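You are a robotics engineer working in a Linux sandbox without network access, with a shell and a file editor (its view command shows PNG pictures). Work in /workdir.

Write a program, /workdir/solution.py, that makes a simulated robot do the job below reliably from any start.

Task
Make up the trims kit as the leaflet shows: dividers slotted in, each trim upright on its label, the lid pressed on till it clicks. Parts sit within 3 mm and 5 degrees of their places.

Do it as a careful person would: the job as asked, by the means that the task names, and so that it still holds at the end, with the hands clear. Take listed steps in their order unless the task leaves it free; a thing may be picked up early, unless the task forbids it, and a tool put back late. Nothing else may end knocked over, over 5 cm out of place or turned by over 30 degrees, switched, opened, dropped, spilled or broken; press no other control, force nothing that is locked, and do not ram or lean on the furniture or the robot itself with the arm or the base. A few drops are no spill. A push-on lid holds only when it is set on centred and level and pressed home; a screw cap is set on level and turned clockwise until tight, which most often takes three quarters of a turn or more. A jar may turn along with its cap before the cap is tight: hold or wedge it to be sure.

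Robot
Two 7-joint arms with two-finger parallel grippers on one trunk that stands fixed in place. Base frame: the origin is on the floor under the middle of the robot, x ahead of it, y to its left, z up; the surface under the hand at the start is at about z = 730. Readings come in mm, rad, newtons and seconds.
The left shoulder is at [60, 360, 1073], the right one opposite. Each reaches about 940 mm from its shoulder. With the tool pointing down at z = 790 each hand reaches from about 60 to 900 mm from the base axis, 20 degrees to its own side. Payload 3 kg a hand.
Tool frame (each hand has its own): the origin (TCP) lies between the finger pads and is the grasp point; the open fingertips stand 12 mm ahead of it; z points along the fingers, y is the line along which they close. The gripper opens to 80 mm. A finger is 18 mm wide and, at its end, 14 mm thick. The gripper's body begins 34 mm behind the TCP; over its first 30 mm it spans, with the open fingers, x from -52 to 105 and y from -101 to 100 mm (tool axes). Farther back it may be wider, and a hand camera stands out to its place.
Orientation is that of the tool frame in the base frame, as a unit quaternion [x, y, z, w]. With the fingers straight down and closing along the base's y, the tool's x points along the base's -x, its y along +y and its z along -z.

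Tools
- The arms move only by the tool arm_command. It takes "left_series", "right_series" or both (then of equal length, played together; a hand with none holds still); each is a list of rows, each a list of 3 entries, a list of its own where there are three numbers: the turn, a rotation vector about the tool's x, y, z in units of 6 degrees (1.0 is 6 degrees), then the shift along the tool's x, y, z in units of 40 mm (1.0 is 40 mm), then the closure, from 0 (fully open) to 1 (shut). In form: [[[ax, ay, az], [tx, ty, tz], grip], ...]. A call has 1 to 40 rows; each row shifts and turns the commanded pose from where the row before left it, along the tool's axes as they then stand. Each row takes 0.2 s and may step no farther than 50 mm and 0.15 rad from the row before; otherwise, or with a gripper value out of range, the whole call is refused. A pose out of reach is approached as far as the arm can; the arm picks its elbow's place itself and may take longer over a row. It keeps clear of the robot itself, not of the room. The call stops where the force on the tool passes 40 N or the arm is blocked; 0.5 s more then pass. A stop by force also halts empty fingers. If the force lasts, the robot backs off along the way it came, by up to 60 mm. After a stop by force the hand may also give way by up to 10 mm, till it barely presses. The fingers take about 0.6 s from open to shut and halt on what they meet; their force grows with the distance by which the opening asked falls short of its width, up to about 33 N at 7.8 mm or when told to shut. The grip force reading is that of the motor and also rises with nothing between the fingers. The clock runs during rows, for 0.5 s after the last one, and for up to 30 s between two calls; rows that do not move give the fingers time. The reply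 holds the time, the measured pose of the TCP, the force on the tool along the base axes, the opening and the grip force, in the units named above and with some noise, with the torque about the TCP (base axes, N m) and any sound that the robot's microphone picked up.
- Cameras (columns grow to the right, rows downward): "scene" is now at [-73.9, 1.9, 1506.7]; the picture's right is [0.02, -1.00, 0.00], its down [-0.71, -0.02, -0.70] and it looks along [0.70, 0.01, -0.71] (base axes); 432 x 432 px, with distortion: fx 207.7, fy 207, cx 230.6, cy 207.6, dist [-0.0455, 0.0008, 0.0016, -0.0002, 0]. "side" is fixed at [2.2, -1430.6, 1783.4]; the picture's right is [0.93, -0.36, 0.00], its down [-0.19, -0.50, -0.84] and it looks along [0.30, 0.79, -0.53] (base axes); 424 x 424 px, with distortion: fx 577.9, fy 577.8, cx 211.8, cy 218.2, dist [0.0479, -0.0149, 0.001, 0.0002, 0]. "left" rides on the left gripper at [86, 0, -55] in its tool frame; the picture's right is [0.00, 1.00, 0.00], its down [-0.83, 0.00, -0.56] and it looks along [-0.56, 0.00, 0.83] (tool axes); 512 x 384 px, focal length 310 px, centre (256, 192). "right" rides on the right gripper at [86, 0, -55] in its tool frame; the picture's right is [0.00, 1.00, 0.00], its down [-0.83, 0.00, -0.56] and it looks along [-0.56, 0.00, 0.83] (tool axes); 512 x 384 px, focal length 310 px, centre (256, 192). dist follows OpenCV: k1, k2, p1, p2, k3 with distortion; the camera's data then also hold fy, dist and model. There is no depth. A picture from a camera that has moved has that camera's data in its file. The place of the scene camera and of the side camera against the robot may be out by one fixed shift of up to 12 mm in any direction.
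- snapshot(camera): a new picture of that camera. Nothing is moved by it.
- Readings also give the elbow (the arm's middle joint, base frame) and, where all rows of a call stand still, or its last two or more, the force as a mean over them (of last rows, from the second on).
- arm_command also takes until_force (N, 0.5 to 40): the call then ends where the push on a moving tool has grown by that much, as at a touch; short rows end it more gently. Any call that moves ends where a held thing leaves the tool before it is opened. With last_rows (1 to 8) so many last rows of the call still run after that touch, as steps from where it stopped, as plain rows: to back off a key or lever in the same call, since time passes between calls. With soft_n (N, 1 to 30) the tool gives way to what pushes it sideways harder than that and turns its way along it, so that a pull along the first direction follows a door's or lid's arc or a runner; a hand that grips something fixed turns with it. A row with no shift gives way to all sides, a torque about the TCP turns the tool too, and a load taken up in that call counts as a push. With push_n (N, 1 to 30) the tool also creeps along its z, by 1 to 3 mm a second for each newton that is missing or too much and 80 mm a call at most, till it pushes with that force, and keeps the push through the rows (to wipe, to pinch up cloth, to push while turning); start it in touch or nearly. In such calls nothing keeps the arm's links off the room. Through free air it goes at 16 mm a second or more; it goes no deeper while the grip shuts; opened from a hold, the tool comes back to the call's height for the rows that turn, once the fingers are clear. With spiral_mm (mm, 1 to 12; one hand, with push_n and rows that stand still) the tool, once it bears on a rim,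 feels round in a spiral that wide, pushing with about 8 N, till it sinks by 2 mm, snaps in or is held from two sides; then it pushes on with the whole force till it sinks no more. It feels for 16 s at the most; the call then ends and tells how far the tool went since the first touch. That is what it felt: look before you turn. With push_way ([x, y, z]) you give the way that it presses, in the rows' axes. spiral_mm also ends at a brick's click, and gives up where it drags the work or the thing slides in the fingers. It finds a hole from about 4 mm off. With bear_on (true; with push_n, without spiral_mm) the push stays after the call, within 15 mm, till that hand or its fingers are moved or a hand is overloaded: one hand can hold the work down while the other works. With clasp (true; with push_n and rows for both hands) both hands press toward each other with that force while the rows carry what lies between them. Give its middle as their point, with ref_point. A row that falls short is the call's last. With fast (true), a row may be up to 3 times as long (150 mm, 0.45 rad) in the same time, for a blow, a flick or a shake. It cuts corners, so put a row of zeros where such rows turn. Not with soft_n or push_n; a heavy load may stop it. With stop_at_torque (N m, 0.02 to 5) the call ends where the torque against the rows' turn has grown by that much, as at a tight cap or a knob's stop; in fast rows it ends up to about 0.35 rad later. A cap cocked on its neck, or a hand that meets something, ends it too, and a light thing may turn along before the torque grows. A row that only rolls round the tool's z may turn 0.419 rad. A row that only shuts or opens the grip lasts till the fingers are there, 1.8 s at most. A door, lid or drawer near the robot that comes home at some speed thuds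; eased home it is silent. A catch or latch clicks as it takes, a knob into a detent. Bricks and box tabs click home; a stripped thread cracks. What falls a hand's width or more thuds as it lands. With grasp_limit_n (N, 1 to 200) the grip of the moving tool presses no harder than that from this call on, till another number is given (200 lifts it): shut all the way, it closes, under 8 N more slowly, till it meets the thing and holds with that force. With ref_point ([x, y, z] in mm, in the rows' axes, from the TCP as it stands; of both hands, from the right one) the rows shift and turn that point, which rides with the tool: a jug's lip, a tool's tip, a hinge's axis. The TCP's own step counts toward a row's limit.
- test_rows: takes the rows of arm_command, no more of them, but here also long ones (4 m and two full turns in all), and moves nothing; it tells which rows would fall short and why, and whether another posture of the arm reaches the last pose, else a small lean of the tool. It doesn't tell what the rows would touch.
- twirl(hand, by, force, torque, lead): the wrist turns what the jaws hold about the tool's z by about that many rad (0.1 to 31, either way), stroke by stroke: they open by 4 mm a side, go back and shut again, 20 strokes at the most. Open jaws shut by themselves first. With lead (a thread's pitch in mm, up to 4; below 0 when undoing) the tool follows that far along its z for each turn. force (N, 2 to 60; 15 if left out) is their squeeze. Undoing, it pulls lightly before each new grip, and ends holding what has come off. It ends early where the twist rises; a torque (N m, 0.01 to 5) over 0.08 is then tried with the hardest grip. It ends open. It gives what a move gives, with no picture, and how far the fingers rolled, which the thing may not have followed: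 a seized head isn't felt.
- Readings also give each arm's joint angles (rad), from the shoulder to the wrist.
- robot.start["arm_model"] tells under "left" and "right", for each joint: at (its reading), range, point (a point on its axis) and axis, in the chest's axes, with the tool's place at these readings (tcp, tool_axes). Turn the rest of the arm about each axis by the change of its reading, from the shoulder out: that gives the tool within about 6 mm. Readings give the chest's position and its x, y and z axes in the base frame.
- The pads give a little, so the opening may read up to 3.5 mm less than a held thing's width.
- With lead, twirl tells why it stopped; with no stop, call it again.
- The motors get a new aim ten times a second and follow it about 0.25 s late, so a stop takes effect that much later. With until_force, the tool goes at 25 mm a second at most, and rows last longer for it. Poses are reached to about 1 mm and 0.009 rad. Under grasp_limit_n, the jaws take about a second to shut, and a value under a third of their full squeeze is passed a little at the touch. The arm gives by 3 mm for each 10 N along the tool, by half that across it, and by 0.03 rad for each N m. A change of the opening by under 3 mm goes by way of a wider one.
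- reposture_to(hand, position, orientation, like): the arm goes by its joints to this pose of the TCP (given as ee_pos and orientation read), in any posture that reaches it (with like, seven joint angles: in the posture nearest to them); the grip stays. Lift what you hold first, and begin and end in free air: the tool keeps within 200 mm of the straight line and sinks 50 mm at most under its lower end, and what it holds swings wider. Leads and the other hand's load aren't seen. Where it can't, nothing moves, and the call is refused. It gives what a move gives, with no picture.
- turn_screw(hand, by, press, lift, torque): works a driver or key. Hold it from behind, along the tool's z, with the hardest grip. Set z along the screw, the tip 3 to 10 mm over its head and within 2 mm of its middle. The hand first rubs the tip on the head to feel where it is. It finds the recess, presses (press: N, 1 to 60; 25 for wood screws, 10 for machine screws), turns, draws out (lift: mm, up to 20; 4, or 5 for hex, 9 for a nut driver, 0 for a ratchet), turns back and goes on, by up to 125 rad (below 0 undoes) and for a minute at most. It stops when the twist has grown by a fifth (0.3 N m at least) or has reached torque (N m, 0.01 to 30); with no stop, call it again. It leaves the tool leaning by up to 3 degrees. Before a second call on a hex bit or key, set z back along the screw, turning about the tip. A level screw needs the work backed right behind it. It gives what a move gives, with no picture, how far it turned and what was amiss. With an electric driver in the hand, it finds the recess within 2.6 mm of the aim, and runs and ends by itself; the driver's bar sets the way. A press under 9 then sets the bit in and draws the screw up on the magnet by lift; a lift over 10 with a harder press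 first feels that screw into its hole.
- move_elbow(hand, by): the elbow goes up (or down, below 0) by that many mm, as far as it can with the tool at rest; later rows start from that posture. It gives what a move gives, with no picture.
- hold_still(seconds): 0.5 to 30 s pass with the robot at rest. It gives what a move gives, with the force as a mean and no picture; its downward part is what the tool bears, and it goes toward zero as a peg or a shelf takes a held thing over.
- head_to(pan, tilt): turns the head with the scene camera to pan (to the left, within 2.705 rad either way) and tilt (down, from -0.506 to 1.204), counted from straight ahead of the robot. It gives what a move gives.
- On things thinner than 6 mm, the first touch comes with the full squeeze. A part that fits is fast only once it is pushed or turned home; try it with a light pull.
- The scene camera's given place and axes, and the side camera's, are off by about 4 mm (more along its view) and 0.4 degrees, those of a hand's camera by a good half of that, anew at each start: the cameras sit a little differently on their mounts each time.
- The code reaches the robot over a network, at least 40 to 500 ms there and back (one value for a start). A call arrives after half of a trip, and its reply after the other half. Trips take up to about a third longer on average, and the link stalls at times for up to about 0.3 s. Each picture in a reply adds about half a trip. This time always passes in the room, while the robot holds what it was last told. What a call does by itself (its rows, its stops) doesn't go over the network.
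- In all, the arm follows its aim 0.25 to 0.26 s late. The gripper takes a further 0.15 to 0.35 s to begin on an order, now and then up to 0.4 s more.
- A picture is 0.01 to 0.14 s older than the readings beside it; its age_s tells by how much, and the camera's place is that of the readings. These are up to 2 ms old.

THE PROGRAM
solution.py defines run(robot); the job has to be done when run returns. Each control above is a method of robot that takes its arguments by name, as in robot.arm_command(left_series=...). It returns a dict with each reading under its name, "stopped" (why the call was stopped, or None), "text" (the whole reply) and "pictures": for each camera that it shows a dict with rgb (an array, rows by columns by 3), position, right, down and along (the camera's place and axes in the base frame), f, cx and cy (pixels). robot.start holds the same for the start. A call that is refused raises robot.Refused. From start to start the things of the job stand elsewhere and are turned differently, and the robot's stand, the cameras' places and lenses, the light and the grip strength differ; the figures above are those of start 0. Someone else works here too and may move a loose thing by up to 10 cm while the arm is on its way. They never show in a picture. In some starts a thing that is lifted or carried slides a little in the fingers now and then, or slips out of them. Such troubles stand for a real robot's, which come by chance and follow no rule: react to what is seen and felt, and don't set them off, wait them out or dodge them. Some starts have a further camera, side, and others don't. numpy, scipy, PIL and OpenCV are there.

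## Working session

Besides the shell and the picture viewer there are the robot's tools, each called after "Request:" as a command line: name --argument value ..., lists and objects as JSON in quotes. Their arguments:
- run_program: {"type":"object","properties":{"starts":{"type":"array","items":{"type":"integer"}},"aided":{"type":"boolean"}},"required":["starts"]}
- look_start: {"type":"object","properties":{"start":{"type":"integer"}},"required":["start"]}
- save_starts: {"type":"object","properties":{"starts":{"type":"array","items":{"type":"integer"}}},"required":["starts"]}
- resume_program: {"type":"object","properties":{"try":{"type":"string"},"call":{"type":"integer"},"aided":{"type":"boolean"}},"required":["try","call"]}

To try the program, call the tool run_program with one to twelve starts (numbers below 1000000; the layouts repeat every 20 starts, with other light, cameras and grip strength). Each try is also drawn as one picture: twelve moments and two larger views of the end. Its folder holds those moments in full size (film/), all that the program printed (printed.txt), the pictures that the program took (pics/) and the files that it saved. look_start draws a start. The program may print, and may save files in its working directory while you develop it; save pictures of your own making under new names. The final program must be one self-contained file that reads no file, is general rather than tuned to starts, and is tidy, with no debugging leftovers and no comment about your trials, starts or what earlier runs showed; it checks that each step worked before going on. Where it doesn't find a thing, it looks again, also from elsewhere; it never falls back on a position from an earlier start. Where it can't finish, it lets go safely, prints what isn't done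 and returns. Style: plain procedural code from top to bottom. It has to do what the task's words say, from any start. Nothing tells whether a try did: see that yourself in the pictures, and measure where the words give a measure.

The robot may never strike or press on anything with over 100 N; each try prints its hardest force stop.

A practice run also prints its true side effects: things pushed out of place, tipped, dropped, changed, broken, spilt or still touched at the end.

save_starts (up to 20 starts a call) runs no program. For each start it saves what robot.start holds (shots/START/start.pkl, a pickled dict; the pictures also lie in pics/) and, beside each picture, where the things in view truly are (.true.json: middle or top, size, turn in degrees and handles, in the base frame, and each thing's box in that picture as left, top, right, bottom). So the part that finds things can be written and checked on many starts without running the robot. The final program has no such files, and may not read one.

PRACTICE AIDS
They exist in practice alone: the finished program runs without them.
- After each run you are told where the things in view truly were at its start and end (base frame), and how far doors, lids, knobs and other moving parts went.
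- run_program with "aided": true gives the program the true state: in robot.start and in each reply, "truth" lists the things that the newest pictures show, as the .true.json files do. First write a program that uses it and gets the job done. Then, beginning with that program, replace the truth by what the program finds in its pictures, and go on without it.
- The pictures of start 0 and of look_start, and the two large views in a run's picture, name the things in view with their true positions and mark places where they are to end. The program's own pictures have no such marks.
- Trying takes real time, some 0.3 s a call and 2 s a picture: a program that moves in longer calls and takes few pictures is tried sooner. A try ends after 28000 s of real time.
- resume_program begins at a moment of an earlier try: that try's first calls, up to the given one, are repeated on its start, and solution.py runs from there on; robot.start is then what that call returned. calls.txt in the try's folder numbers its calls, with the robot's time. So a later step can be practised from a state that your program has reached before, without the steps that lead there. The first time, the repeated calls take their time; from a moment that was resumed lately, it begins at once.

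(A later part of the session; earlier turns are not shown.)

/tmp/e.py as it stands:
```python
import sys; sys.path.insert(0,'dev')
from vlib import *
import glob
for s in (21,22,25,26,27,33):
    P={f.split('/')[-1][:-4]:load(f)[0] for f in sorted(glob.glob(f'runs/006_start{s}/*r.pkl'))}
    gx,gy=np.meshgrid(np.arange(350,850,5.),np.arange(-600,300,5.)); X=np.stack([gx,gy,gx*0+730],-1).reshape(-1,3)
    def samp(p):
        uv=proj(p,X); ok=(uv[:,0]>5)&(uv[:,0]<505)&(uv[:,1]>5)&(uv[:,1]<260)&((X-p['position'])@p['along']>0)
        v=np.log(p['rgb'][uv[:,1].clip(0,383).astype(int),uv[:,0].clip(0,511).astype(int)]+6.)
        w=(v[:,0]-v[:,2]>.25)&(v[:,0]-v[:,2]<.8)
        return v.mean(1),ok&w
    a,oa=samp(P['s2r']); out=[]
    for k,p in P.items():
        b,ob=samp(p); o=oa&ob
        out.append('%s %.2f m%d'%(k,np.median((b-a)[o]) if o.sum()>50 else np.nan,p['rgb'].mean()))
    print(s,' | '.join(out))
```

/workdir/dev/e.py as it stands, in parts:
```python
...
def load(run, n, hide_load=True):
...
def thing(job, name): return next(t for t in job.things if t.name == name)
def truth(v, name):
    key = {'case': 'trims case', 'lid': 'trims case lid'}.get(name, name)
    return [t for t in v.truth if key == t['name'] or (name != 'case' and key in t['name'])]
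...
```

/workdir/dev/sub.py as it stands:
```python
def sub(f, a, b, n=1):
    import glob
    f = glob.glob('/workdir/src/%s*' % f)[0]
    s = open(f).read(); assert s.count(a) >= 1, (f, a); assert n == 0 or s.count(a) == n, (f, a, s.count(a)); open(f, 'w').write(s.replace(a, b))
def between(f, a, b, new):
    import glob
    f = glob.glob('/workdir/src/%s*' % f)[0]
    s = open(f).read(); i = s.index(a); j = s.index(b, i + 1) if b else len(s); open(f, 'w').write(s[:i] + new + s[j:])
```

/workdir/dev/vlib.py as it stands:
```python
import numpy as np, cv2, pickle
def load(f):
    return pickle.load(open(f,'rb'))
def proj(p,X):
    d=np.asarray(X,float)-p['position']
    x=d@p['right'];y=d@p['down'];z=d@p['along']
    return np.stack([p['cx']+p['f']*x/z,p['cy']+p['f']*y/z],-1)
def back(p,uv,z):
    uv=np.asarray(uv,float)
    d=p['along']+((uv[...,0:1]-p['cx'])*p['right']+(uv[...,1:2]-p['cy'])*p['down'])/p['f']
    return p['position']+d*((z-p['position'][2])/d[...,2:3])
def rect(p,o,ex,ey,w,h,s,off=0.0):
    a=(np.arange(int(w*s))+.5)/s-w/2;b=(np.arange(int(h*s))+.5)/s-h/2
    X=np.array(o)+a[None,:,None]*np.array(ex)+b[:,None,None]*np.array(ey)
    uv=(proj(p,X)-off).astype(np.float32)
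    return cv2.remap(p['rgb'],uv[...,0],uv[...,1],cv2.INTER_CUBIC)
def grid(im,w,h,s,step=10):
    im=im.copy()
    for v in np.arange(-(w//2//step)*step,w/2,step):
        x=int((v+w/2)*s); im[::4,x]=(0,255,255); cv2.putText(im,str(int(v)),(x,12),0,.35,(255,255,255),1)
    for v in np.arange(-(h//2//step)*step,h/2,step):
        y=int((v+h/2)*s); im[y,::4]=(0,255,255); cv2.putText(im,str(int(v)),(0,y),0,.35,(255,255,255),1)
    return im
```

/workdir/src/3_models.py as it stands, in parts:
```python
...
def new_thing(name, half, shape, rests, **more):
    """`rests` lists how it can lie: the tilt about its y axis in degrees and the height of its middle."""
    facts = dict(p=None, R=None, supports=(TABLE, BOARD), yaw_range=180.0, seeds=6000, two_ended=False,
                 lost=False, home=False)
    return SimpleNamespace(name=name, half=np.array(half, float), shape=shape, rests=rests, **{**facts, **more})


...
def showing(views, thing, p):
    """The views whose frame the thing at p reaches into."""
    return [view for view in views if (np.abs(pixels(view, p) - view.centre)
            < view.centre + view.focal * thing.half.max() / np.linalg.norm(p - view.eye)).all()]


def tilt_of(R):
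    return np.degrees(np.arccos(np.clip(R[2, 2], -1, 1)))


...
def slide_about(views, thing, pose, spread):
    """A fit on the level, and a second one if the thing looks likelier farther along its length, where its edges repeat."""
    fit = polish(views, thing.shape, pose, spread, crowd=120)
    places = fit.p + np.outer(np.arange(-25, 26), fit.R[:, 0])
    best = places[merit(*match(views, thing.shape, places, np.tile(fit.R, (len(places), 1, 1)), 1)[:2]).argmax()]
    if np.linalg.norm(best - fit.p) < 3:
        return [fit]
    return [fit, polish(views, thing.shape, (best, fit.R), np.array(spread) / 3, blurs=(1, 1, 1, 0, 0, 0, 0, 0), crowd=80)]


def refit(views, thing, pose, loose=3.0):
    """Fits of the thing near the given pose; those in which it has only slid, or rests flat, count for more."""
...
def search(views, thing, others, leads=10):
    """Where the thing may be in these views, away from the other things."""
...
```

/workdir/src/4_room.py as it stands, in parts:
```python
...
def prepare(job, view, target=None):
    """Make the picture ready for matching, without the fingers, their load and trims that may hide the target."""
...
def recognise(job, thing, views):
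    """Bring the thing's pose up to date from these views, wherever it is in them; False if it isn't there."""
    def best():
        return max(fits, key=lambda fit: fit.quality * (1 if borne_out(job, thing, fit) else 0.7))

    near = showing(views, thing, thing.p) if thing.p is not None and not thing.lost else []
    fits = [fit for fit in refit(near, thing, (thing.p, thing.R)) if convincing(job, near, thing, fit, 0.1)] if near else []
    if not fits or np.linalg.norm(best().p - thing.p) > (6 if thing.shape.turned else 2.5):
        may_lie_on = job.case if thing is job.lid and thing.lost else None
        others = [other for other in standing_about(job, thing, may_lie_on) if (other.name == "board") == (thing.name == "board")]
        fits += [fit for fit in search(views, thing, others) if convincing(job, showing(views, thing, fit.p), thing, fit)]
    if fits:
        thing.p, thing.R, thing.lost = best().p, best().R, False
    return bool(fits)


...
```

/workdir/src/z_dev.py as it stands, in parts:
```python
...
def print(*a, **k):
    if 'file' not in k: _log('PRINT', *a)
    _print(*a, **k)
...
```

```bash
cd /workdir && for d in runs/014_* runs/022_* runs/026_*; do echo "== $d"; grep -h "see lid" $d/log.txt | cut -c1-200; sed -n '/PRESS_LID_ON/,$p' $d/log.txt | grep -E "inhand|stop |FEEL|REPLY|held" | cut -c1-170; done | head -220
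```

```text
== runs/014_start10
   72  see lid [1, 2] True [ 793.8 -430.2  749.4] tilt 2 yaw -106.8 ['e0.68 t0.82 s1.77', 'e0.56 t0.78 s1.77'] ERR [-0.2 -0.2  0.4] tilt 3 yaw -107.0
== runs/014_start11
   58  see lid [1, 2] True [ 751.6 -504.   752. ] tilt 0 yaw -89.8 ['e0.61 t0.85 s1.24', 'e0.64 t0.85 s1.23'] ERR [0.6 1.  0. ] tilt 0 yaw -90.0
  557   see lid [55] True [ 751.2 -505.1  752. ] tilt 0 yaw -90.1 ['e0.62 t0.82 s0.39', 'e0.67 t0.82 s0.39'] ERR [ 0.2 -0.1  0. ] tilt 0 yaw -90.0
  567   held lid 15.6 [ 0.2 -0.  12. ] pitch -0.0
  572   inhand 56 [ 0.2 -0.  12. ] pitch -0.0 SEEN [ 1.2  0.1 -1.7] -0.1 m0.83  gap 15.6 TRUE [-0.4  0.3 -0.6] tilt 0
  576   stop right [489.8, -188.0, 802.3] [-0.3, 0.0, -0.2] gap 15.6
  578   REPLY ['heard: snap']
  578   stop right [489.7, -188.6, 801.1] [-0.1, 0.0, -2.3] gap 15.6
== runs/014_start12
   58  see lid [1, 2] True [ 800.7 -455.1  752. ] tilt 0 yaw -89.9 ['e0.64 t0.76 s1.59', 'e0.66 t0.78 s1.59'] ERR [-0.3 -0.1  0. ] tilt 0 yaw -90.0
== runs/014_start13
   62  see lid [1, 2] True [ 813.8 -371.4  750.6] tilt 2 yaw -158.9 ['e0.64 t0.78 s2.14', 'e0.55 t0.75 s2.13'] ERR [-0.2  0.6  0.6] tilt 3 yaw -159.0
  576   see lid [58] True [ 812.3 -373.   752.3] tilt 1 yaw 20.9 ['e0.58 t0.81 s0.39', 'e0.46 t0.83 s0.39'] ERR [-1.7 -1.   2.3] tilt 3 yaw -159.0
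  662   see lid [67] True [ 811.9 -374.2  753.3] tilt 2 yaw 21.3 ['e0.55 t0.81 s0.39', 'e0.53 t0.81 s0.39'] ERR [-2.1 -2.2  3.3] tilt 3 yaw -159.0
  677    see lid [68] True [ 815.3 -375.6  751.2] tilt 2 yaw -157.5 ['e0.60 t0.81 s0.63', 'e0.50 t0.82 s0.63'] ERR [-0.7 -0.6  1.2] tilt 3 yaw -158.0
  682   see lid [69] True [ 816.2 -375.3  749.5] tilt 3 yaw -157.7 ['e0.54 t0.81 s0.39', 'e0.39 t0.82 s0.39'] ERR [ 0.2 -0.3 -0.5] tilt 3 yaw -158.0
  697    see lid [70] True [ 767.4 -266.5  752. ] tilt 0 yaw 56.2 ['e0.63 t0.78 s0.59', 'e0.70 t0.76 s0.57'] ERR [ 0.4 -0.5  0. ] tilt 0 yaw -124.0
  702   see lid [71] True [ 766.9 -267.1  752.7] tilt 1 yaw 55.7 ['e0.63 t0.83 s0.39', 'e0.53 t0.82 s0.39'] ERR [-0.1 -1.1  0.7] tilt 0 yaw -124.0
  587   held lid 15.5 [-0.1 -0.  12.2] pitch -0.2
  593   inhand 59 [-0.1 -0.  12.2] pitch -0.2 SEEN [ 1.4 -0.6 -4.2] 0.1 m0.76 TAKEN gap 15.5 TRUE [-1.9  0.3  2.4] tilt 2
  597   stop right [657.6, 10.0, 805.0] [0.9, -0.4, 1.9] gap 15.5
  600   inhand 60 [ 1.3 -0.6  8. ] pitch -0.1 SEEN [1.5 0.3 3.5] 0.8 m0.77 TAKEN gap 15.5 TRUE [-4.   0.3  6. ] tilt 2
  605   stop right [653.7, 13.0, 807.1] [-1.1, -0.4, 0.0] gap 15.5
  608   inhand 61 [ 2.9 -0.3 11.6] pitch 0.7 SEEN [-1.6  0.1  0.1] 0.5 m0.89  gap 15.5 TRUE [-4.2  0.   3.2] tilt 0
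  610   stop right [653.6, 12.9, 806.9] [-0.3, -0.4, -0.8] gap 15.5
  613   inhand 62 [ 2.9 -0.3 11.6] pitch 0.7 SEEN [-1.6  0.1  0.1] 0.6 m0.87  gap 15.5 TRUE [-5.2  0.7  2.6] tilt 0
  617   stop right [653.4, 12.1, 806.9] [0.0, 1.1, -0.9] gap 15.5
  620   inhand 63 [ 2.9 -0.3 11.6] pitch 0.7 SEEN [-2.   0.   0.5] 0.6 m0.90  gap 15.5 TRUE [-5.2  0.6  3.3] tilt 0
  624   stop right [655.0, 11.9, 807.1] [0.0, -1.0, 0.8] gap 15.5
  628   inhand 64 [ 2.9 -0.3 11.6] pitch 0.7 SEEN [-1.   0.1  0.1] 0.6 m0.90  gap 15.5 TRUE [-4.7  0.7  3.9] tilt 0
  632   stop right [652.3, 13.6, 806.6] [-0.9, 1.2, -0.7] gap 15.5
  636   inhand 65 [ 2.9 -0.3 11.6] pitch 0.7 SEEN [-1.7  0.1  0.4] 0.8 m0.86  gap 15.5 TRUE [-5.5  0.5  2.6] tilt 0
  640   stop right [655.0, 14.0, 807.0] [-0.8, -0.7, -1.2] gap 15.5
  643   inhand 66 [ 2.9 -0.3 11.6] pitch 0.7 SEEN [-1.8  0.2  0.3] 0.5 m0.87  gap 15.5 TRUE [-4.9  0.5  3.5] tilt 0
  647   stop right [652.6, 11.9, 807.1] [0.8, 0.9, 0.6] gap 15.5
  654    stop right [812.8, -373.0, 767.3] [-0.2, -0.1, -0.6] gap 15.5
  672   held lid 15.7 [-0.7  0.  11.1] pitch 0.0
  672   REPLY ['stopped in row 9 (right hand): the held thing left the tool; the commanded pose is now the measured one']
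  672   stop right [803.7, -349.6, 836.6] [-0.9, 1.3, 0.9] gap 0.0
  691   held lid 16.6 [-0.1 -0.  10.7] pitch -0.2
  691   REPLY ['stopped in row 14 (right hand): the held thing left the tool; the commanded pose is now the measured one']
  691   stop right [765.6, -250.2, 834.9] [0.0, 0.6, 0.1] gap 0.0
  711   held lid 15.7 [-0.1  0.  11.9] pitch 0.0
  716   inhand 72 [-0.1  0.  11.9] pitch 0.0 SEEN [-0.1  0.1 -0.9] 0.5 m0.75  gap 15.7 TRUE [-0.5  0.6  1. ] tilt 1
  720   stop right [655.4, 11.1, 804.1] [-0.4, 0.0, -0.7] gap 15.7
  723   REPLY ['heard: snap']
  723   stop right [654.9, 10.2, 801.9] [0.2, 0.5, -0.3] gap 15.7
== runs/014_start14
   71  see lid [1, 2] True [ 805.6 -296.4  752. ] tilt 0 yaw 89.5 ['e0.72 t0.78 s2.16', 'e0.74 t0.78 s2.15'] ERR [0.6 0.6 0. ] tilt 0 yaw -90.0
  734   see lid [60] True [ 805.3 -296.8  752. ] tilt 0 yaw 89.7 ['e0.63 t0.80 s0.39', 'e0.69 t0.80 s0.39'] ERR [0.3 0.2 0. ] tilt 0 yaw -90.0
  831    see lid [69] True [728.8 -62.4 752. ] tilt 0 yaw 34.2 ['e0.44 t0.70 s0.63', 'e0.42 t0.69 s0.64'] ERR [  0.8   7.6 -22. ] tilt 19 yaw -146.0
  836   see lid [70] True [740.2 -58.5 744. ] tilt 1 yaw 34.4 ['e0.45 t0.67 s0.39', 'e0.45 t0.65 s0.39'] ERR [ 12.2  11.5 -30. ] tilt 19 yaw -146.0
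  840   see lid [71] True [738.1 -59.1 744. ] tilt 0 yaw 34.3 ['e0.42 t0.67 s0.39', 'e0.47 t0.68 s0.38'] ERR [ 10.1  10.9 -30. ] tilt 19 yaw -146.0
  848   see lid [72] True [740.5 -59.8 744. ] tilt 0 yaw 34.8 ['e0.38 t0.68 s0.39', 'e0.41 t0.68 s0.38'] ERR [ 12.5  10.2 -30. ] tilt 19 yaw -146.0
  856   see lid [73] True [739.  -59.3 745.1] tilt 3 yaw 35.6 ['e0.48 t0.69 s0.39', 'e0.40 t0.68 s0.39'] ERR [ 11.   10.7 -28.9] tilt 19 yaw -146.0
  864   see lid [74] True [740.9 -58.1 746.4] tilt 2 yaw 35.8 ['e0.48 t0.68 s0.38', 'e0.47 t0.68 s0.39'] ERR [ 12.9  11.9 -27.6] tilt 19 yaw -146.0
  747   held lid 15.8 [-0.1 -0.  11.7] pitch 0.0
  752   inhand 61 [-0.1 -0.  11.7] pitch 0.0 SEEN [ 1.7 -0.   2. ] -0.1 m0.85 TAKEN gap 15.6 TRUE [-0.2  0.4  4.2] tilt 0
  758   stop right [655.9, 22.5, 806.5] [0.0, -0.3, -0.8] gap 15.6
  762   inhand 62 [ 1.6 -0.  13.7] pitch -0.1 SEEN [-0.1 -0.2  0. ] 0.3 m0.88  gap 15.6 TRUE [-1.8  0.1  2.1] tilt 1
  767   stop right [656.0, 22.9, 806.4] [-0.5, -0.5, 0.1] gap 15.6
  771   inhand 63 [ 1.6 -0.  13.7] pitch -0.1 SEEN [ 0.4 -0.  -0.1] 0.4 m0.84  gap 15.6 TRUE [-2.2 -0.   2.5] tilt 1
  775   stop right [656.2, 23.6, 806.8] [-1.0, -0.9, -1.0] gap 15.6
  779   inhand 64 [ 1.6 -0.  13.7] pitch -0.1 SEEN [-0.  -0.1 -0.1] 0.4 m0.86  gap 15.6 TRUE [-1.6 -0.3  2.3] tilt 1
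  784   stop right [656.7, 24.1, 808.4] [-0.2, -0.3, 0.4] gap 15.6
  788   inhand 65 [ 1.6 -0.  13.7] pitch -0.1 SEEN [ 0.2  0.1 -0. ] 0.6 m0.85  gap 15.6 TRUE [-2.3  0.1  2.6] tilt 0
  794   stop right [657.6, 25.0, 811.5] [1.1, 0.2, -1.3] gap 15.6
  797   inhand 66 [ 1.6 -0.  13.7] pitch -0.1 SEEN [0.4 0.1 3.5] 0.4 m0.87 TAKEN gap 15.6 TRUE [-1.7  0.3  6.1] tilt 1
  803   stop right [657.8, 25.1, 810.0] [-0.4, -0.4, -1.0] gap 15.6
  808   inhand 67 [ 2.   0.1 17.2] pitch 0.3 SEEN [ 0.1 -0.   0.3] 0.3 m0.89  gap 15.6 TRUE [-2.   0.2  2.6] tilt 1
  813   stop right [658.0, 26.3, 810.0] [-0.8, -3.2, 1.0] gap 15.6
  817   inhand 68 [ 2.   0.1 17.2] pitch 0.3 SEEN [1.8 0.1 0.3] 0.3 m0.89  gap 15.6 TRUE [-2.3 -0.3  3.4] tilt 1
  823   stop right [659.7, 25.7, 810.0] [-3.4, -0.8, 1.6] gap 15.6
  825    REPLY ['stopped in row 8 (right hand): the held thing left the tool; the commanded pose is now the measured one']
  825    stop right [703.1, -69.5, 835.7] [0.5, -2.3, -1.1] gap 0.0
  843   stop right [738.7, -59.6, 792.2] [0.2, -0.3, 1.8] gap 31.8
  851   stop right [740.7, -60.2, 791.9] [0.3, 0.3, 1.8] gap 32.0
  859   stop right [737.5, -61.4, 791.8] [0.7, 0.8, 1.6] gap 31.7
  868   stop right [739.8, -60.1, 791.7] [-0.5, -0.3, 1.6] gap 31.9
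== runs/014_start15
   57  see lid [1, 2] True [ 774.1 -413.4  751. ] tilt 4 yaw -79.8 ['e0.68 t0.82 s1.94', 'e0.58 t0.80 s1.94'] ERR [-0.9 -0.4 -1. ] tilt 3 yaw 100.0
  576   see lid [57] True [ 775.  -413.5  751.3] tilt 3 yaw -80.3 ['e0.61 t0.82 s0.39', 'e0.49 t0.82 s0.39'] ERR [-0.  -0.5 -0.7] tilt 3 yaw 100.0
  586   held lid 15.8 [ 0.2  0.  11.8] pitch -0.0
  591   inhand 58 [ 0.2  0.  11.8] pitch -0.0 SEEN [ 0.7  0.1 -1.1] 0.5 m0.76  gap 15.8 TRUE [-0.9 -0.1 -0. ] tilt 1
  595   stop right [458.3, -79.7, 802.7] [-1.2, -0.6, -0.3] gap 15.8
  598   REPLY ['heard: snap']
  598   stop right [457.9, -79.4, 800.5] [-1.0, -0.7, -2.1] gap 15.8
== runs/014_start3
   65  see lid [1, 2] True [ 800.3 -355.3  752. ] tilt 0 yaw -90.0 ['e0.67 t0.78 s2.16', 'e0.68 t0.79 s2.16'] ERR [-0.7 -0.3  0. ] tilt 0 yaw -90.0
  777   see lid [79] True [ 801.2 -354.6  751.6] tilt 1 yaw -89.9 ['e0.65 t0.75 s0.40', 'e0.51 t0.74 s0.40'] ERR [ 0.2  0.4 -0.4] tilt 0 yaw -90.0
  788   held lid 15.9 [-0.2  0.  10.9] pitch 0.1
  793   inhand 80 [-0.2  0.  10.9] pitch 0.1 SEEN [ 0.9 -0.3 -0.6] -0.3 m0.90  gap 15.9 TRUE [ 0.7 -0.6  0.3] tilt 1
  798   stop right [682.9, -107.5, 800.9] [-1.3, 0.4, 0.7] gap 15.7
  800   REPLY ['heard: snap']
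  800   stop right [683.0, -107.4, 799.7] [1.0, 0.3, -0.6] gap 15.7
== runs/014_start4
   67  see lid [1, 2] True [ 750.8 -504.3  752. ] tilt 0 yaw -90.0 ['e0.56 t0.81 s1.25', 'e0.60 t0.81 s1.25'] ERR [-0.2  0.7  0. ] tilt 0 yaw -90.0
  681   see lid [60] True [ 751.2 -504.7  752. ] tilt 0 yaw -90.2 ['e0.56 t0.78 s0.38', 'e0.61 t0.78 s0.38'] ERR [0.2 0.3 0. ] tilt 0 yaw -90.0
  694   held lid 15.8 [ 0.4 -0.  11.4] pitch 0.2
  699   inhand 61 [ 0.4 -0.  11.4] pitch 0.2 SEEN [-0.3 -0.1 -0.3] 0.1 m0.93  gap 15.8 TRUE [-1.   0.1 -0.2] tilt 0
  704   stop right [481.8, -254.4, 801.9] [-0.2, 0.1, 0.4] gap 15.8
  706   REPLY ['heard: snap']
  706   stop right [482.1, -254.6, 800.5] [0.4, 0.0, -3.7] gap 15.8
== runs/022_start16
   58  see lid [1, 2] True [ 750.4 -304.6  752. ] tilt 0 yaw -89.7 ['e0.64 t0.79 s2.36', 'e0.64 t0.79 s2.36'] ERR [-0.6  0.4  0. ] tilt 0 yaw -90.0
  620   see lid [61] True [ 751.1 -304.4  751.9] tilt 1 yaw -89.9 ['e0.61 t0.77 s0.39', 'e0.61 t0.77 s0.39'] ERR [ 0.1  0.6 -0.1] tilt 0 yaw -90.0
  630   held lid  15.8 [-1.  -0.  11.4] pitch 0.0
  635   inhand 62 TRUE [1.  0.2 0.6] tilt 1
  639   stop right [473.9, -6.6, 801.5] [-0.5, 0.2, -0.2] gap 15.8
  642   REPLY ['heard: snap']
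  642   stop right [473.7, -7.7, 800.3] [-2.3, 0.0, 0.2] gap 15.8
== runs/022_start17
   58  see lid [1, 2] True [ 798.8 -472.1  750.4] tilt 3 yaw 79.1 ['e0.67 t0.77 s1.49', 'e0.67 t0.77 s1.49'] ERR [-1.2 -0.1  0.4] tilt 3 yaw 79.0
  663   see lid [63] True [ 800.1 -474.3  752. ] tilt 0 yaw -100.5 ['e0.59 t0.80 s0.40', 'e0.59 t0.80 s0.40'] ERR [ 0.1 -2.3  2. ] tilt 3 yaw 79.0
  675   held lid  15.8 [-0.  -0.  11.9] pitch 0.2
  680   inhand 64 TRUE [-2.6  0.1  2.8] tilt 2
  684   stop right [623.1, -85.6, 807.5] [-0.4, 0.5, -1.1] gap 15.7
  686   FEEL_FOR_SEAT cpu 133 wall 1099
  686    REPLY ['the right tool went since the first touch: [-4.9, -4.3, 0.2]']
  703   REPLY ['heard: snap']
  703   stop right [618.8, -90.5, 803.5] [0.4, -0.6, -3.0] gap 15.7
== runs/022_start18
   76  see lid [1, 2] True [ 855.6 -303.5  752. ] tilt 0 yaw 9.4 ['e0.63 t0.74 s1.97', 'e0.64 t0.74 s1.97'] ERR [-0.4  0.5  0. ] tilt 0 yaw -171.0
  806   see lid [62] True [ 854.8 -303.9  752. ] tilt 0 yaw 9.5 ['e0.55 t0.74 s0.39', 'e0.55 t0.74 s0.39'] ERR [-1.2  0.1  0. ] tilt 0 yaw -171.0
  820   held lid  15.9 [ 0.9  0.  12.6] pitch 3.8
  826   inhand 63 TRUE [-0.8 -0.3  0.9] tilt 0
  832   stop right [665.6, 19.0, 802.6] [-0.1, -1.4, 0.1] gap 15.9
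  835   REPLY ['heard: snap']
  835   stop right [666.3, 18.8, 801.5] [-1.5, -0.7, 1.2] gap 15.9
== runs/022_start19
   62  see lid [1, 2] True [ 801.  -454.5  752. ] tilt 0 yaw -89.9 ['e0.66 t0.80 s1.60', 'e0.66 t0.80 s1.60'] ERR [0.  0.5 0. ] tilt 0 yaw -90.0
  817   see lid [75] True [ 800.8 -457.3  754.3] tilt 3 yaw -89.9 ['e0.71 t0.81 s0.39', 'e0.70 t0.81 s0.39'] ERR [-0.2 -2.3  2.3] tilt 0 yaw -90.0
  830   held lid  15.5 [ 1.1  0.  12.4] pitch 0.2
  835   inhand 76 TRUE [-2.2 -0.6  2.8] tilt 3
  839   stop right [631.2, -167.3, 807.7] [-0.2, 0.2, -0.8] gap 15.6
  841   FEEL_FOR_SEAT cpu 138 wall 1296
  841    REPLY ['the right tool went since the first touch: [3.5, -1.3, -2.8]']
  858   REPLY ['heard: snap']
  858   stop right [634.9, -168.5, 803.6] [-2.3, 0.9, -0.5] gap 15.6
== runs/022_start30
   61  see lid [1, 2] True [ 793.8 -429.7  749.8] tilt 2 yaw -107.0 ['e0.75 t0.81 s1.76', 'e0.75 t0.81 s1.76'] ERR [-0.2  0.3  0.8] tilt 3 yaw -107.0
  568   see lid [52] True [ 794.3 -429.4  749.3] tilt 2 yaw -107.1 ['e0.65 t0.79 s0.39', 'e0.65 t0.79 s0.39'] ERR [0.3 0.6 0.3] tilt 3 yaw -107.0
  579   held lid  15.8 [ 0.2  0.  11.3] pitch 0.0
  585   inhand 53 TRUE [ 1.2 -0.1  0.4] tilt 1
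  589   stop right [524.9, -1.7, 801.5] [0.2, -0.1, -1.2] gap 15.8
  591   REPLY ['heard: snap']
  591   stop right [524.6, -2.0, 800.2] [-2.7, -0.1, 0.8] gap 15.8
== runs/022_start32
   59  see lid [1, 2] True [ 800.5 -454.6  752. ] tilt 0 yaw 90.1 ['e0.63 t0.80 s1.55', 'e0.63 t0.80 s1.55'] ERR [-0.5  0.4  0. ] tilt 0 yaw -90.0
== runs/022_start34
   71  see lid [1, 2] True [ 805.1 -296.8  752. ] tilt 0 yaw -90.4 ['e0.69 t0.74 s2.17', 'e0.69 t0.74 s2.17'] ERR [0.1 0.2 0. ] tilt 0 yaw -91.0
  701   see lid [60] True [ 805.5 -297.2  752. ] tilt 0 yaw -90.3 ['e0.61 t0.76 s0.38', 'e0.61 t0.76 s0.38'] ERR [ 0.5 -0.2  0. ] tilt 0 yaw -91.0
  714   held lid  15.7 [ 0.3 -0.  11.6] pitch 0.2
  719   inhand 61 TRUE [-0.4 -0.3  0.6] tilt 0
  723   stop right [614.0, -20.6, 801.7] [-0.5, 0.2, 0.6] gap 15.7
  726   REPLY ['heard: snap']
  726   stop right [614.4, -20.9, 800.5] [-0.6, -1.4, -0.5] gap 15.7
== runs/022_start53
   66  see lid [1, 2] True [ 814.1 -371.7  750.2] tilt 2 yaw -158.8 ['e0.65 t0.79 s2.12', 'e0.65 t0.79 s2.12'] ERR [ 0.1 -0.7  0.2] tilt 3 yaw -159.0
  671   see lid [61] True [ 812.3 -372.5  752.5] tilt 2 yaw -159.1 ['e0.55 t0.73 s0.39', 'e0.55 t0.73 s0.39'] ERR [-1.7 -1.5  2.5] tilt 3 yaw -159.0
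  684   held lid  15.6 [ 0.5  0.  12. ] pitch 0.0
  690   inhand 62 TRUE [-2.6  0.3  3. ] tilt 2
  694   stop right [652.7, 8.0, 807.3] [2.6, -1.6, -1.6] gap 15.6
  696   FEEL_FOR_SEAT cpu 131 wall 1102
  696    REPLY ['the right tool went since the first touch: [-4.3, 5.5, -2.3]']
  714   REPLY ['heard: snap', 'stopped in row 8 (right hand): the force on the tool passed its limit at 40 N (the readings are from after the stop); the commanded pose is
  714   stop right [648.8, 13.5, 803.3] [-3.2, -1.8, 0.5] gap 15.5
== runs/026_start40
   60  see lid [1, 2] True [ 750.3 -304.6  752. ] tilt 0 yaw -89.9 ['e0.66 t0.78 s2.28', 'e0.66 t0.78 s2.28'] ERR [-0.7  0.4  0. ] tilt 0 yaw -90.0
  698   see lid [62] True [ 751.2 -304.3  752. ] tilt 0 yaw -89.8 ['e0.66 t0.73 s0.40', 'e0.66 t0.73 s0.40'] ERR [0.2 0.7 0. ] tilt 0 yaw -90.0
  708   held lid  16.0 [ 0.1 -0.  11.3] pitch -0.2
  713   inhand 63 TRUE [ 0.8 -0.1  0.3] tilt 0
  717   stop right [665.8, 14.4, 801.5] [0.6, 0.6, 0.5] gap 16.0
  720   REPLY ['heard: snap']
  720   stop right [665.6, 14.3, 800.1] [-0.3, 1.2, 0.2] gap 16.0
== runs/026_start41
   66  see lid [1, 2] True [ 800.5 -354.7  752. ] tilt 0 yaw -89.9 ['e0.69 t0.80 s2.13', 'e0.69 t0.80 s2.13'] ERR [-0.5  0.3  0. ] tilt 0 yaw -90.0
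== runs/026_start42
   75  see lid [1, 2] True [ 878.2 -566.6  753.6] tilt 3 yaw -5.6 ['e0.63 t0.76 s0.78', 'e0.62 t0.77 s0.77'] ERR [-0.8  0.4  1.6] tilt 3 yaw -6.0
== runs/026_start43
   58  see lid [1, 2] True [ 800.7 -354.9  752. ] tilt 0 yaw 89.9 ['e0.65 t0.80 s2.10', 'e0.65 t0.80 s2.10'] ERR [-0.3  0.1  0. ] tilt 0 yaw -90.0
  716   see lid [69] True [ 801.3 -355.   752. ] tilt 0 yaw 90.2 ['e0.58 t0.79 s0.39', 'e0.58 t0.79 s0.39'] ERR [0.3 0.  0. ] tilt 0 yaw -90.0
  726   held lid  15.7 [-0.1  0.  11.8] pitch 0.2
  731   inhand 70 TRUE [-0.4 -0.1  6.6] tilt 0
  734   stop right [680.8, -112.6, 808.8] [-0.1, -0.6, 0.7] gap 15.6
  736   FEEL_FOR_SEAT cpu 140 wall 1189
  736    REPLY ['the right tool went since the first touch: [-3.0, 8.4, -0.5]']
  753   REPLY ['heard: snap']
  753   stop right [677.9, -104.4, 807.1] [-2.8, -2.0, 1.9] gap 15.6
== runs/026_start44
   63  see lid [1, 2] True [ 750.8 -504.1  752. ] tilt 0 yaw -90.0 ['e0.62 t0.82 s1.25', 'e0.62 t0.82 s1.25'] ERR [-0.2  0.9  0. ] tilt 0 yaw -90.0
  670   see lid [60] True [ 751.4 -504.4  751.7] tilt 1 yaw -90.0 ['e0.68 t0.82 s0.38', 'e0.68 t0.82 s0.38'] ERR [ 0.4  0.6 -0.3] tilt 0 yaw -90.0
  679   held lid  15.7 [-0.1 -0.  11.5] pitch 0.1
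  684   inhand 61 TRUE [ 0.9 -0.   0.5] tilt 1
  689   stop right [478.4, -255.2, 801.5] [0.0, -1.0, -1.3] gap 15.7
  691   REPLY ['heard: snap']
  691   stop right [478.5, -255.6, 800.4] [1.1, -1.9, -1.2] gap 15.7
== runs/026_start45
   67  see lid [1, 2] True [ 850.8 -504.4  752. ] tilt 0 yaw 90.1 ['e0.70 t0.75 s0.99', 'e0.69 t0.74 s1.18'] ERR [-0.2  0.6  0. ] tilt 0 yaw -90.0
== runs/026_start46
   57  see lid [1, 2] True [ 817.4 -437.   752. ] tilt 0 yaw 160.3 ['e0.67 t0.83 s1.69', 'e0.67 t0.83 s1.69'] ERR [ 0.4 -0.   0. ] tilt 0 yaw -20.0
  620   see lid [59] True [ 817.8 -436.6  751.4] tilt 1 yaw 160.2 ['e0.65 t0.63 s0.39', 'e0.65 t0.64 s0.39'] ERR [ 0.8  0.4 -0.6] tilt 0 yaw -20.0
  630   held lid  15.7 [ 0.3  0.  11.5] pitch 0.3
  636   inhand 60 TRUE [ 0.8 -0.1  0.2] tilt 1
  640   stop right [426.0, -90.7, 801.7] [0.0, -0.3, 0.4] gap 15.7
  643   REPLY ['heard: snap']
  643   stop right [425.4, -91.3, 800.3] [-0.4, -1.5, 2.5] gap 15.7
== runs/026_start47
   74  see lid [1, 2] True [ 751.  -405.2  752. ] tilt 0 yaw 90.0 ['e0.64 t0.81 s1.92', 'e0.64 t0.81 s1.92'] ERR [ 0.  -0.2  0. ] tilt 0 yaw -90.0
  764   see lid [68] True [ 751.3 -404.4  752. ] tilt 0 yaw 90.1 ['e0.61 t0.76 s0.39', 'e0.61 t0.76 s0.39'] ERR [0.3 0.6 0. ] tilt 0 yaw -90.0
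  777   held lid  15.6 [ 0.1  0.  12.3] pitch -0.2
  782   inhand 69 TRUE [0.1 0.5 0.6] tilt 0
  788   stop right [641.1, -94.1, 802.6] [-0.3, 0.3, -0.1] gap 15.6
  791   REPLY ['heard: snap']
  791   stop right [641.3, -94.5, 801.5] [-0.2, -0.6, -2.2] gap 15.6
```

```bash
cd /workdir && sed -n '/ 4[6-9][0-9] /p' runs/026_start41/log.txt | cut -c1-200 | head -30; echo; grep -nE "^ +(7[6-9][0-9]|8[0-9][0-9]|9[0-9][0-9]|1[01][0-9][0-9]) " runs/026_start45/log.txt | cut -c1-210 | head -70; python3 dev/e.py 026_start45 64 65 68 70
```

```text
  464   JOINTS right [0.791, 1.025, 0.361, 1.161, -0.363, 1.018, -0.386] short [2.5 2.3 4.4]
  465   see blue spool [42] True [454.4 288.8 749. ] tilt 0 yaw -66.4 ['e0.85 t0.69 s0.64', 'e0.86 t0.69 s0.64'] ERR [-0.6 -0.2  0. ] tilt 0 yaw -62.0
  465   plan 2496 ('right', array([454.4, 288.8, 768.9]), 'lean 0 gap 46 cost 0', True)
  479   held blue spool  27.2 [ 0.6  0.  20.2] pitch 0.3
  485   inhand 43 [ 0.6  0.  20.2] pitch 0.3 SEEN [-0.   0.1 -0.3] 0.7 m1.09  gap 27.2 TRUE [ 0.2 -0.  -0.2] tilt 1
  485   see case [43] True [672.6 -49.1 756. ] tilt 0 yaw -91.5 ['e0.77 t0.45 s0.48'] ERR [-0.4 -0.1  0. ] tilt 0 yaw -91.0
  489  PRINT the blue spool slipped out of the fingers; trying again
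  489  PLACE_TRIM blue spool cpu 87 wall 792
  489   FIND_AGAIN right blue spool cpu 87 wall 792
  489    REPLY ['stopped in row 1 (right hand): the held thing left the tool; the commanded pose is now the measured one']
  489    stop right [706.1, -78.6, 799.0] [-0.3, 0.4, 0.3] gap 0.0
  490  PRINT stopped in row 1 (right hand): the held thing left the tool; the commanded pose is now the measured one; trying again
  490  PLACE_TRIM blue spool cpu 87 wall 794
  490   FIND_AGAIN right blue spool cpu 87 wall 794
  493    see blue spool [44] False [660.9 -12.8 749. ] tilt 0 yaw -66.4 ['e0.25 t0.13 s0.65 x'] ERR [-44.1  66.2  -6. ] tilt 0 yaw -115.0
  498    see blue spool [45] False [660.9 -12.8 749. ] tilt 0 yaw -66.4 ['e0.58 t0.31 s0.29 x', 'e0.57 t0.30 s0.30 x'] ERR [-44.1  66.2  -6. ] tilt 0 yaw -115.0

196:  764   see elastic roll [64] True [ 550.3 -209.9  745. ] tilt 0 yaw -30.4 ['e1.16 t0.71 s0.68', 'e1.18 t0.71 s0.68'] ERR [0.3 0.1 0. ] tilt 0 yaw -57.0
197:  764   plan 2496 ('right', array([ 550.3, -209.9,  766. ]), 'lean 0 gap 52 cost 0', True)
198:  777   held elastic roll  32.1 [ 0.3 -0.  22.1] pitch -0.1
199:  777   REPLY ['stopped in row 15 (right hand): the held thing left the tool; the commanded pose is now the measured one']
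200:  777   stop right [681.1, -126.8, 836.9] [0.9, 0.3, 0.1] gap 0.0
201:  780  PRINT the elastic roll slipped out of the fingers; trying again
202:  780  PLACE_TRIM elastic roll cpu 136 wall 1161
203:  780   FIND_AGAIN right elastic roll cpu 136 wall 1161
204:  783    see elastic roll [65] True [799.2 -82.4 745.9] tilt 72 yaw 43.0 ['e0.57 t0.25 s0.70', 'e0.35 t0.27 s0.69 x'] ERR [104.2  24.6  -7.1] tilt 90 yaw -91.0
205:  783   plan 168 ('right', array([801.7, -80.2, 755.1]), 'lean 3 gap 52 cost 244', False)
206:  789   see elastic roll [66] False [799.2 -82.4 745.9] tilt 72 yaw 43.0 ['e0.22 t0.36 s0.62 x', 'e0.12 t0.28 s0.68 x'] ERR [104.2  24.6  -7.1] tilt 90 yaw -91.0
207:  789   FIND_AGAIN right elastic roll cpu 137 wall 1172
208:  792    see elastic roll [67] False [799.2 -82.4 745.9] tilt 72 yaw 43.0 [] ERR [104.2  24.6  -7.1] tilt 90 yaw -91.0
209:  797    see elastic roll [68] True [720.5 436.4 745. ] tilt 0 yaw 2.0 ['e0.62 t0.55 s0.53', 'e0.61 t0.47 s0.18'] ERR [ 25.5 543.4  -8. ] tilt 90 yaw -91.0
210:  804   plan 2496 ('left', array([720.5, 436.4, 753. ]), 'lean 0 gap 52 cost 103', False)
211:  809   see elastic roll [69] False [720.5 436.4 745. ] tilt 0 yaw 2.0 ['e0.19 t0.03 s0.68 x', 'e0.11 t0.03 s0.68 x'] ERR [ 25.5 543.4  -8. ] tilt 90 yaw -91.0
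212:  809   FIND_AGAIN left elastic roll cpu 139 wall 1193
213:  813    see elastic roll [70] False [720.5 436.4 745. ] tilt 0 yaw 2.0 [] ERR [ 25.5 543.4  -8. ] tilt 90 yaw -91.0
214:  818    see elastic roll [71] False [720.5 436.4 745. ] tilt 0 yaw 2.0 [] ERR [ 25.5 543.4  -8. ] tilt 90 yaw -91.0
215:  825    see elastic roll [72] False [720.5 436.4 745. ] tilt 0 yaw 2.0 [] ERR [ 25.5 543.4  -8. ] tilt 90 yaw -91.0
216:  857    see elastic roll [73, 74] False [720.5 436.4 745. ] tilt 0 yaw 2.0 ['e0.19 t0.34 s0.98 x'] ERR [-129.5  646.4    0. ] tilt 0 yaw -42.0
217:  857  PRINT the elastic roll is nowhere to be seen; trying again
218:  857  PLACE_TRIM elastic roll cpu 143 wall 1250
219:  857   FIND_AGAIN left elastic roll cpu 143 wall 1250
220:  862    see elastic roll [85] False [720.5 436.4 745. ] tilt 0 yaw 2.0 [] ERR [ 25.5 543.4  -8. ] tilt 90 yaw -91.0
221:  867    see elastic roll [86] False [720.5 436.4 745. ] tilt 0 yaw 2.0 [] ERR [ 25.5 543.4  -8. ] tilt 90 yaw -91.0
222:  874    see elastic roll [87] False [720.5 436.4 745. ] tilt 0 yaw 2.0 [] ERR [ 25.5 543.4  -8. ] tilt 90 yaw -91.0
223:  905    see elastic roll [88, 89] False [720.5 436.4 745. ] tilt 0 yaw 2.0 ['e0.24 t0.31 s1.40 x', 'e0.06 t0.31 s1.40 x'] ERR [-129.5  646.4    0. ] tilt 0 yaw -42.0
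224:  905  PRINT the elastic roll is nowhere to be seen; trying again
225:  905  PLACE_TRIM elastic roll cpu 147 wall 1307
226:  905   FIND_AGAIN left elastic roll cpu 147 wall 1307
227:  910    see elastic roll [100] False [720.5 436.4 745. ] tilt 0 yaw 2.0 [] ERR [ 25.5 543.4  -8. ] tilt 90 yaw -91.0
228:  915    see elastic roll [101] False [720.5 436.4 745. ] tilt 0 yaw 2.0 [] ERR [ 25.5 543.4  -8. ] tilt 90 yaw -91.0
229:  922    see elastic roll [102] False [720.5 436.4 745. ] tilt 0 yaw 2.0 [] ERR [ 25.5 543.4  -8. ] tilt 90 yaw -91.0
230:  928    JOINTS left [-1.389, -0.541, 1.007, 2.665, 0.6, 0.878, -0.873] short [ 0.1  0.1 -1.3]
231:  928    REPOSTURE left [-0.452, -0.312, 0.037, 2.697, 0.016, 0.752, -0.433] None
232:  955    see elastic roll [103, 104] False [720.5 436.4 745. ] tilt 0 yaw 2.0 ['e0.29 t0.21 s1.22 x'] ERR [-129.5  646.4    0. ] tilt 0 yaw -42.0
233:  955  PRINT the elastic roll is nowhere to be seen; trying again
234:  955  PLACE_TRIM elastic roll cpu 152 wall 1367
235:  955   FIND_AGAIN left elastic roll cpu 152 wall 1367
236:  961    see elastic roll [115] False [720.5 436.4 745. ] tilt 0 yaw 2.0 [] ERR [ 25.5 543.4  -8. ] tilt 90 yaw -91.0
237:  966    see elastic roll [116] False [720.5 436.4 745. ] tilt 0 yaw 2.0 [] ERR [ 25.5 543.4  -8. ] tilt 90 yaw -91.0
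238:  974    see elastic roll [117] False [720.5 436.4 745. ] tilt 0 yaw 2.0 ['e0.17 t0.49 s0.41 x', 'e0.08 t0.27 s0.33 x'] ERR [ 25.5 543.4  -8. ] tilt 90 yaw -91.0
239: 1006    see elastic roll [118, 119] False [720.5 436.4 745. ] tilt 0 yaw 2.0 ['e0.22 t0.24 s0.83 x', 'e0.05 t0.16 s0.95 x'] ERR [-129.5  646.4    0. ] tilt 0 yaw -42.0
240: 1006  PRINT the elastic roll is nowhere to be seen; trying again
241: 1006  PLACE_TRIM elastic roll cpu 157 wall 1425
242: 1006   FIND_AGAIN left elastic roll cpu 157 wall 1425
243: 1012    see elastic roll [130] False [720.5 436.4 745. ] tilt 0 yaw 2.0 [] ERR [ 25.5 543.4  -8. ] tilt 90 yaw -91.0
244: 1016    see elastic roll [131] False [720.5 436.4 745. ] tilt 0 yaw 2.0 [] ERR [ 25.5 543.4  -8. ] tilt 90 yaw -91.0
245: 1024    see elastic roll [132] False [720.5 436.4 745. ] tilt 0 yaw 2.0 [] ERR [ 25.5 543.4  -8. ] tilt 90 yaw -91.0
246: 1030    REPOSTURE left [-0.456, -0.311, 0.038, 2.695, 0.017, 0.754, -0.429] None
247: 1057    see elastic roll [133, 134] False [720.5 436.4 745. ] tilt 0 yaw 2.0 ['e0.27 t0.63 s0.70 x'] ERR [-129.5  646.4    0. ] tilt 0 yaw -42.0
248: 1057  PRINT the elastic roll is nowhere to be seen; trying again
249: 1057  PLACE_TRIM elastic roll cpu 161 wall 1485
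250: 1057   FIND_AGAIN left elastic roll cpu 161 wall 1485
251: 1062    see elastic roll [145] False [720.5 436.4 745. ] tilt 0 yaw 2.0 [] ERR [ 25.5 543.4  -8. ] tilt 90 yaw -91.0
252: 1067    see elastic roll [146] False [720.5 436.4 745. ] tilt 0 yaw 2.0 [] ERR [ 25.5 543.4  -8. ] tilt 90 yaw -91.0
253: 1074    see elastic roll [147] True [213.3 501.4 740. ] tilt 89 yaw 61.5 ['e0.50 t0.53 s0.51'] ERR [-481.7  608.4  -13. ] tilt 90 yaw -91.0
254: 1074   plan 280 ('left', array([219.3, 501.5, 750.4]), 'lean 30 gap 46 cost 308', False)
255: 1082   see elastic roll [148] True [297.7 593.9 745. ] tilt 0 yaw 45.8 ['e0.64 t0.32 s0.11 x', 'e0.48 t0.33 s0.13'] ERR [-397.3  700.9   -8. ] tilt 90 yaw -91.0
256: 1082   plan 2496 ('left', array([297.7, 593.9, 753. ]), 'lean 0 gap 52 cost 103', False)
257: 1088   see elastic roll [149] True [332.3 722.2 759.3] tilt 26 yaw -147.8 ['e0.39 t0.25 s0.33', 'e0.40 t0.22 s0.64'] ERR [-362.7  829.2    6.3] tilt 90 yaw -91.0
258: 1088   plan 1056 ('left', array([331.1, 721. , 762.9]), 'lean 6 gap 52 cost 110', False)
259: 1092   see elastic roll [150] True [516.7 866.8 743.5] tilt 5 yaw -158.1 ['e0.34 t0.53 s0.50 x', 'e0.31 t0.35 s0.28 x'] ERR [-178.3  973.8   -9.5] tilt 90 yaw -91.0
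260: 1092   plan 1584 ('left', array([517.4, 867. , 751.4]), 'lean 5 gap 52 cost 105', False)
261: 1092   REPLY ['stopped in row 10 (left hand): the force on the tool passed its limit at 40 N (the readings are from after the stop); the commanded pose is now the measured one']
262: 1092   stop left [502.1, 851.9, 839.1] [-1.9, -3.2, 2.9] gap 51.5
263: 1096  PRINT stopped in row 10 (left hand): the force on the tool passed its limit at 40 N (the readings are from after the stop); the commanded pose is now the measured one; trying again
264: 1096  PLACE_TRIM elastic roll cpu 164 wall 1527
265: 1096   plan 1584 ('left', array([517.4, 867. , 751.4]), 'lean 5 gap 52 cost 105', False)
```

View /workdir/v/m1.png

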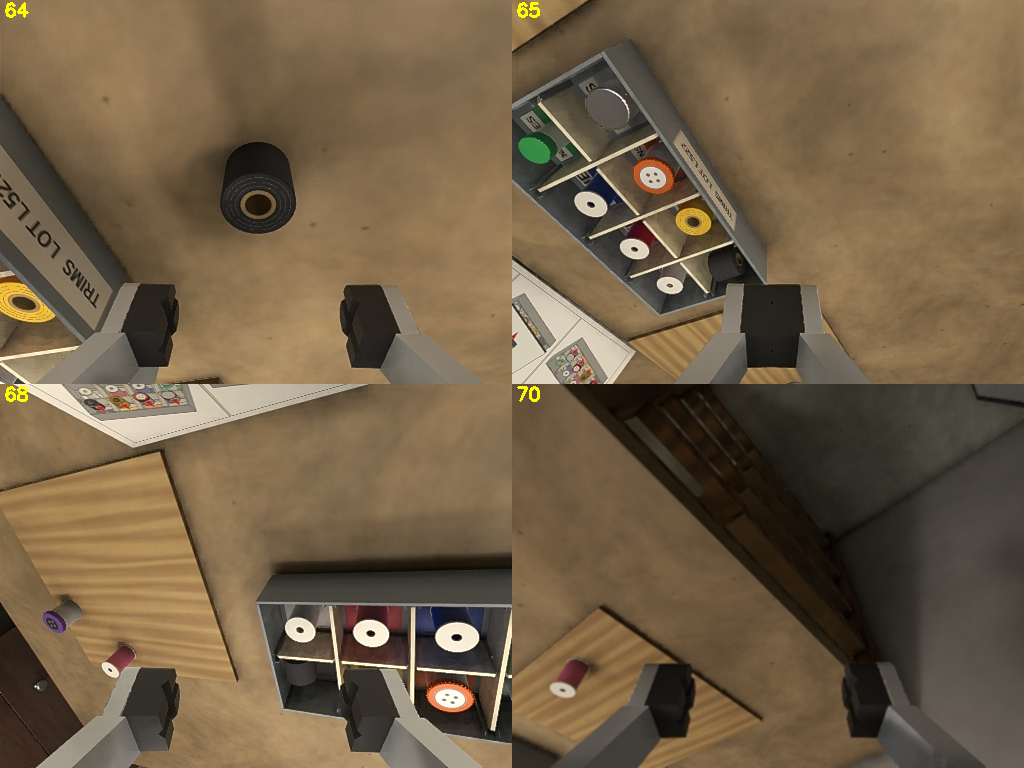

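```bash
cd /workdir && cp -r src /tmp/src_026 && python3 - <<'E'
import sys; sys.path.insert(0,'dev')
from sub import *
sub('3_','''                 lost=False, home=False)''','''                 lost=False, home=False, views=[])''')
sub('4_','''    if fits:
        thing.p, thing.R, thing.lost = best().p, best().R, False
    return bool(fits)
''','''    if not fits:
        return False
    # One view leaves the lid's height and tilt unsure, so earlier ones count too while it has not moved.
    if thing is job.lid and near and np.linalg.norm(best().p - thing.p) < 6 and abs(best().R[:, 0] @ thing.R[:, 1]) < 0.035:
        views = showing(thing.views + views, thing, thing.p)
        fits = refit(views, thing, (thing.p, thing.R))
    thing.p, thing.R, thing.lost, thing.views = best().p, best().R, False, views
    return True
''')
sub('3_','np.arange(-25, 26), fit.R[:, 0])','np.arange(-65, 66), fit.R[:, 0])')
E
cat > dev/lidfit.py <<'E'
import sys, re, glob, time
sys.argv, args = sys.argv[:1], sys.argv[1:]
exec(open('/workdir/dev/e.py').read().split("if __name__")[0])
from multiprocessing import Pool
def one(a):
    run, n = a
    job, v = load(run, n); lid = job.lid
    v = prepare(job, v, lid)
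    t = truth(v, 'lid')
    if not t: return None
    lid.views = [load(run, k)[1] for k in range(1, 13)]
    t = t[0]; t0 = time.process_time()
    ok = recognise(job, lid, [v])
    return '%s %d %s views %d err %s tilt %.0f/%d dyaw %.1f  %.1fs' % (run, n, ok, len(lid.views), lid.p - t['centre'], tilt_of(lid.R), t['tilt'], (np.degrees(np.arctan2(lid.R[1, 0], lid.R[0, 0])) - t['yaw'] + 90) % 180 - 90, time.process_time() - t0)
jobs = []
for pre in args:
    for d in sorted(glob.glob('/workdir/runs/%s_*' % pre)):
        for l in open(d + '/log.txt'):
            m = re.search(r'see lid \[(\d+)\]', l)
            if m and int(m.group(1)) > 12: jobs.append((d.split('/')[-1], int(m.group(1)))); break
with Pool(2) as p:
    for r in p.map(one, jobs): print(r)
E
python3 dev/lidfit.py 014 022 026; python3 dev/stock.py 026_start42
```

```text
014_start11 55 True views 5 err [0.5 0.7 0. ] tilt 0/0 dyaw 0.2  8.6s
014_start13 58 True views 7 err [-0.2  0.5  0.6] tilt 2/3 dyaw 0.1  12.9s
014_start14 60 True views 7 err [0.5 0.6 0. ] tilt 0/0 dyaw -0.4  11.1s
014_start15 57 True views 6 err [-1.  -0.3 -1. ] tilt 4/3 dyaw 0.2  10.0s
014_start3 79 True views 7 err [-0.6 -0.2  0. ] tilt 0/0 dyaw 0.0  13.0s
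014_start4 60 True views 5 err [0.1 0.4 0. ] tilt 0/0 dyaw -0.2  9.2s
022_start16 61 True views 7 err [-0.6  0.4  0. ] tilt 0/0 dyaw 0.3  13.0s
022_start17 63 True views 6 err [-0.8 -0.5  0.4] tilt 3/3 dyaw 0.1  14.0s
022_start18 62 True views 6 err [-0.5  0.4  0. ] tilt 0/0 dyaw 0.3  11.1s
022_start19 75 True views 6 err [0.1 0.6 0. ] tilt 0/0 dyaw 0.2  13.1s
022_start30 52 True views 6 err [-0.1  0.3  0.8] tilt 2/3 dyaw -0.0  12.5s
022_start34 60 True views 7 err [0.4 0.1 0. ] tilt 0/0 dyaw 0.7  12.2s
022_start53 61 True views 7 err [ 0.1 -0.7  0.2] tilt 2/3 dyaw 0.0  16.5s
026_start40 62 True views 7 err [-0.3  0.5  0. ] tilt 0/0 dyaw -0.2  13.9s
026_start43 69 True views 7 err [0.1 0.1 0. ] tilt 0/0 dyaw 0.1  9.9s
026_start44 60 True views 5 err [-0.1  0.7  0. ] tilt 0/0 dyaw 0.1  11.0s
026_start46 59 True views 6 err [0.3 0.  0. ] tilt 0/0 dyaw 0.3  12.2s
026_start47 68 True views 6 err [ 0.1 -0.2  0. ] tilt 0/0 dyaw 0.0  10.7s
026_start42 ['case [-0.3 -0.2  0. ] tilt 0/0 3.2s', 'lid [-0.8  0.4  1.5] tilt 3/3 5.4s', 'long divider [ 0.5 -0.3  0. ] tilt 0/0 2.8s', 'short divider [0.7 0.4 0. ] tilt 0/0 2.2s', 'short divider [0.6 0.1 0. ] tilt 0/0 2.1s', 'short divider [ 0.6 -0.2  0. ] tilt 0/0 2.2s', 'board [   0.6 -630.     0. ] tilt 0/0 2.5s', 'board [-0.  0.  0.] tilt 0/0 2.8s', 'red spool [0.2 0.4 0. ] tilt 0/0 2.1s', 'size label roll [0.7 0.  0. ] tilt 0/0 1.5s', 'orange button pot [0.7 0.1 0. ] tilt 0/0 1.7s', 'blue spool [ 1.4 -0.   0. ] tilt 0/0 2.1s', 'needle tube [ 0.6 -0.1  1. ] tilt 90/88 1.8s', 'pink spool [0.4 0.1 0. ] tilt 0/0 2.3s', 'purple button pot [0.1 0.2 0. ] tilt 0/0 2.0s', 'white spool [0.8 0.4 0. ] tilt 0/0 2.1s', 'press stud tin [0.4 0.4 0. ] tilt 0/0 2.0s', 'elastic roll [0.3 0.3 0. ] tilt 0/0 1.7s'] cpu 47 345 MB
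```

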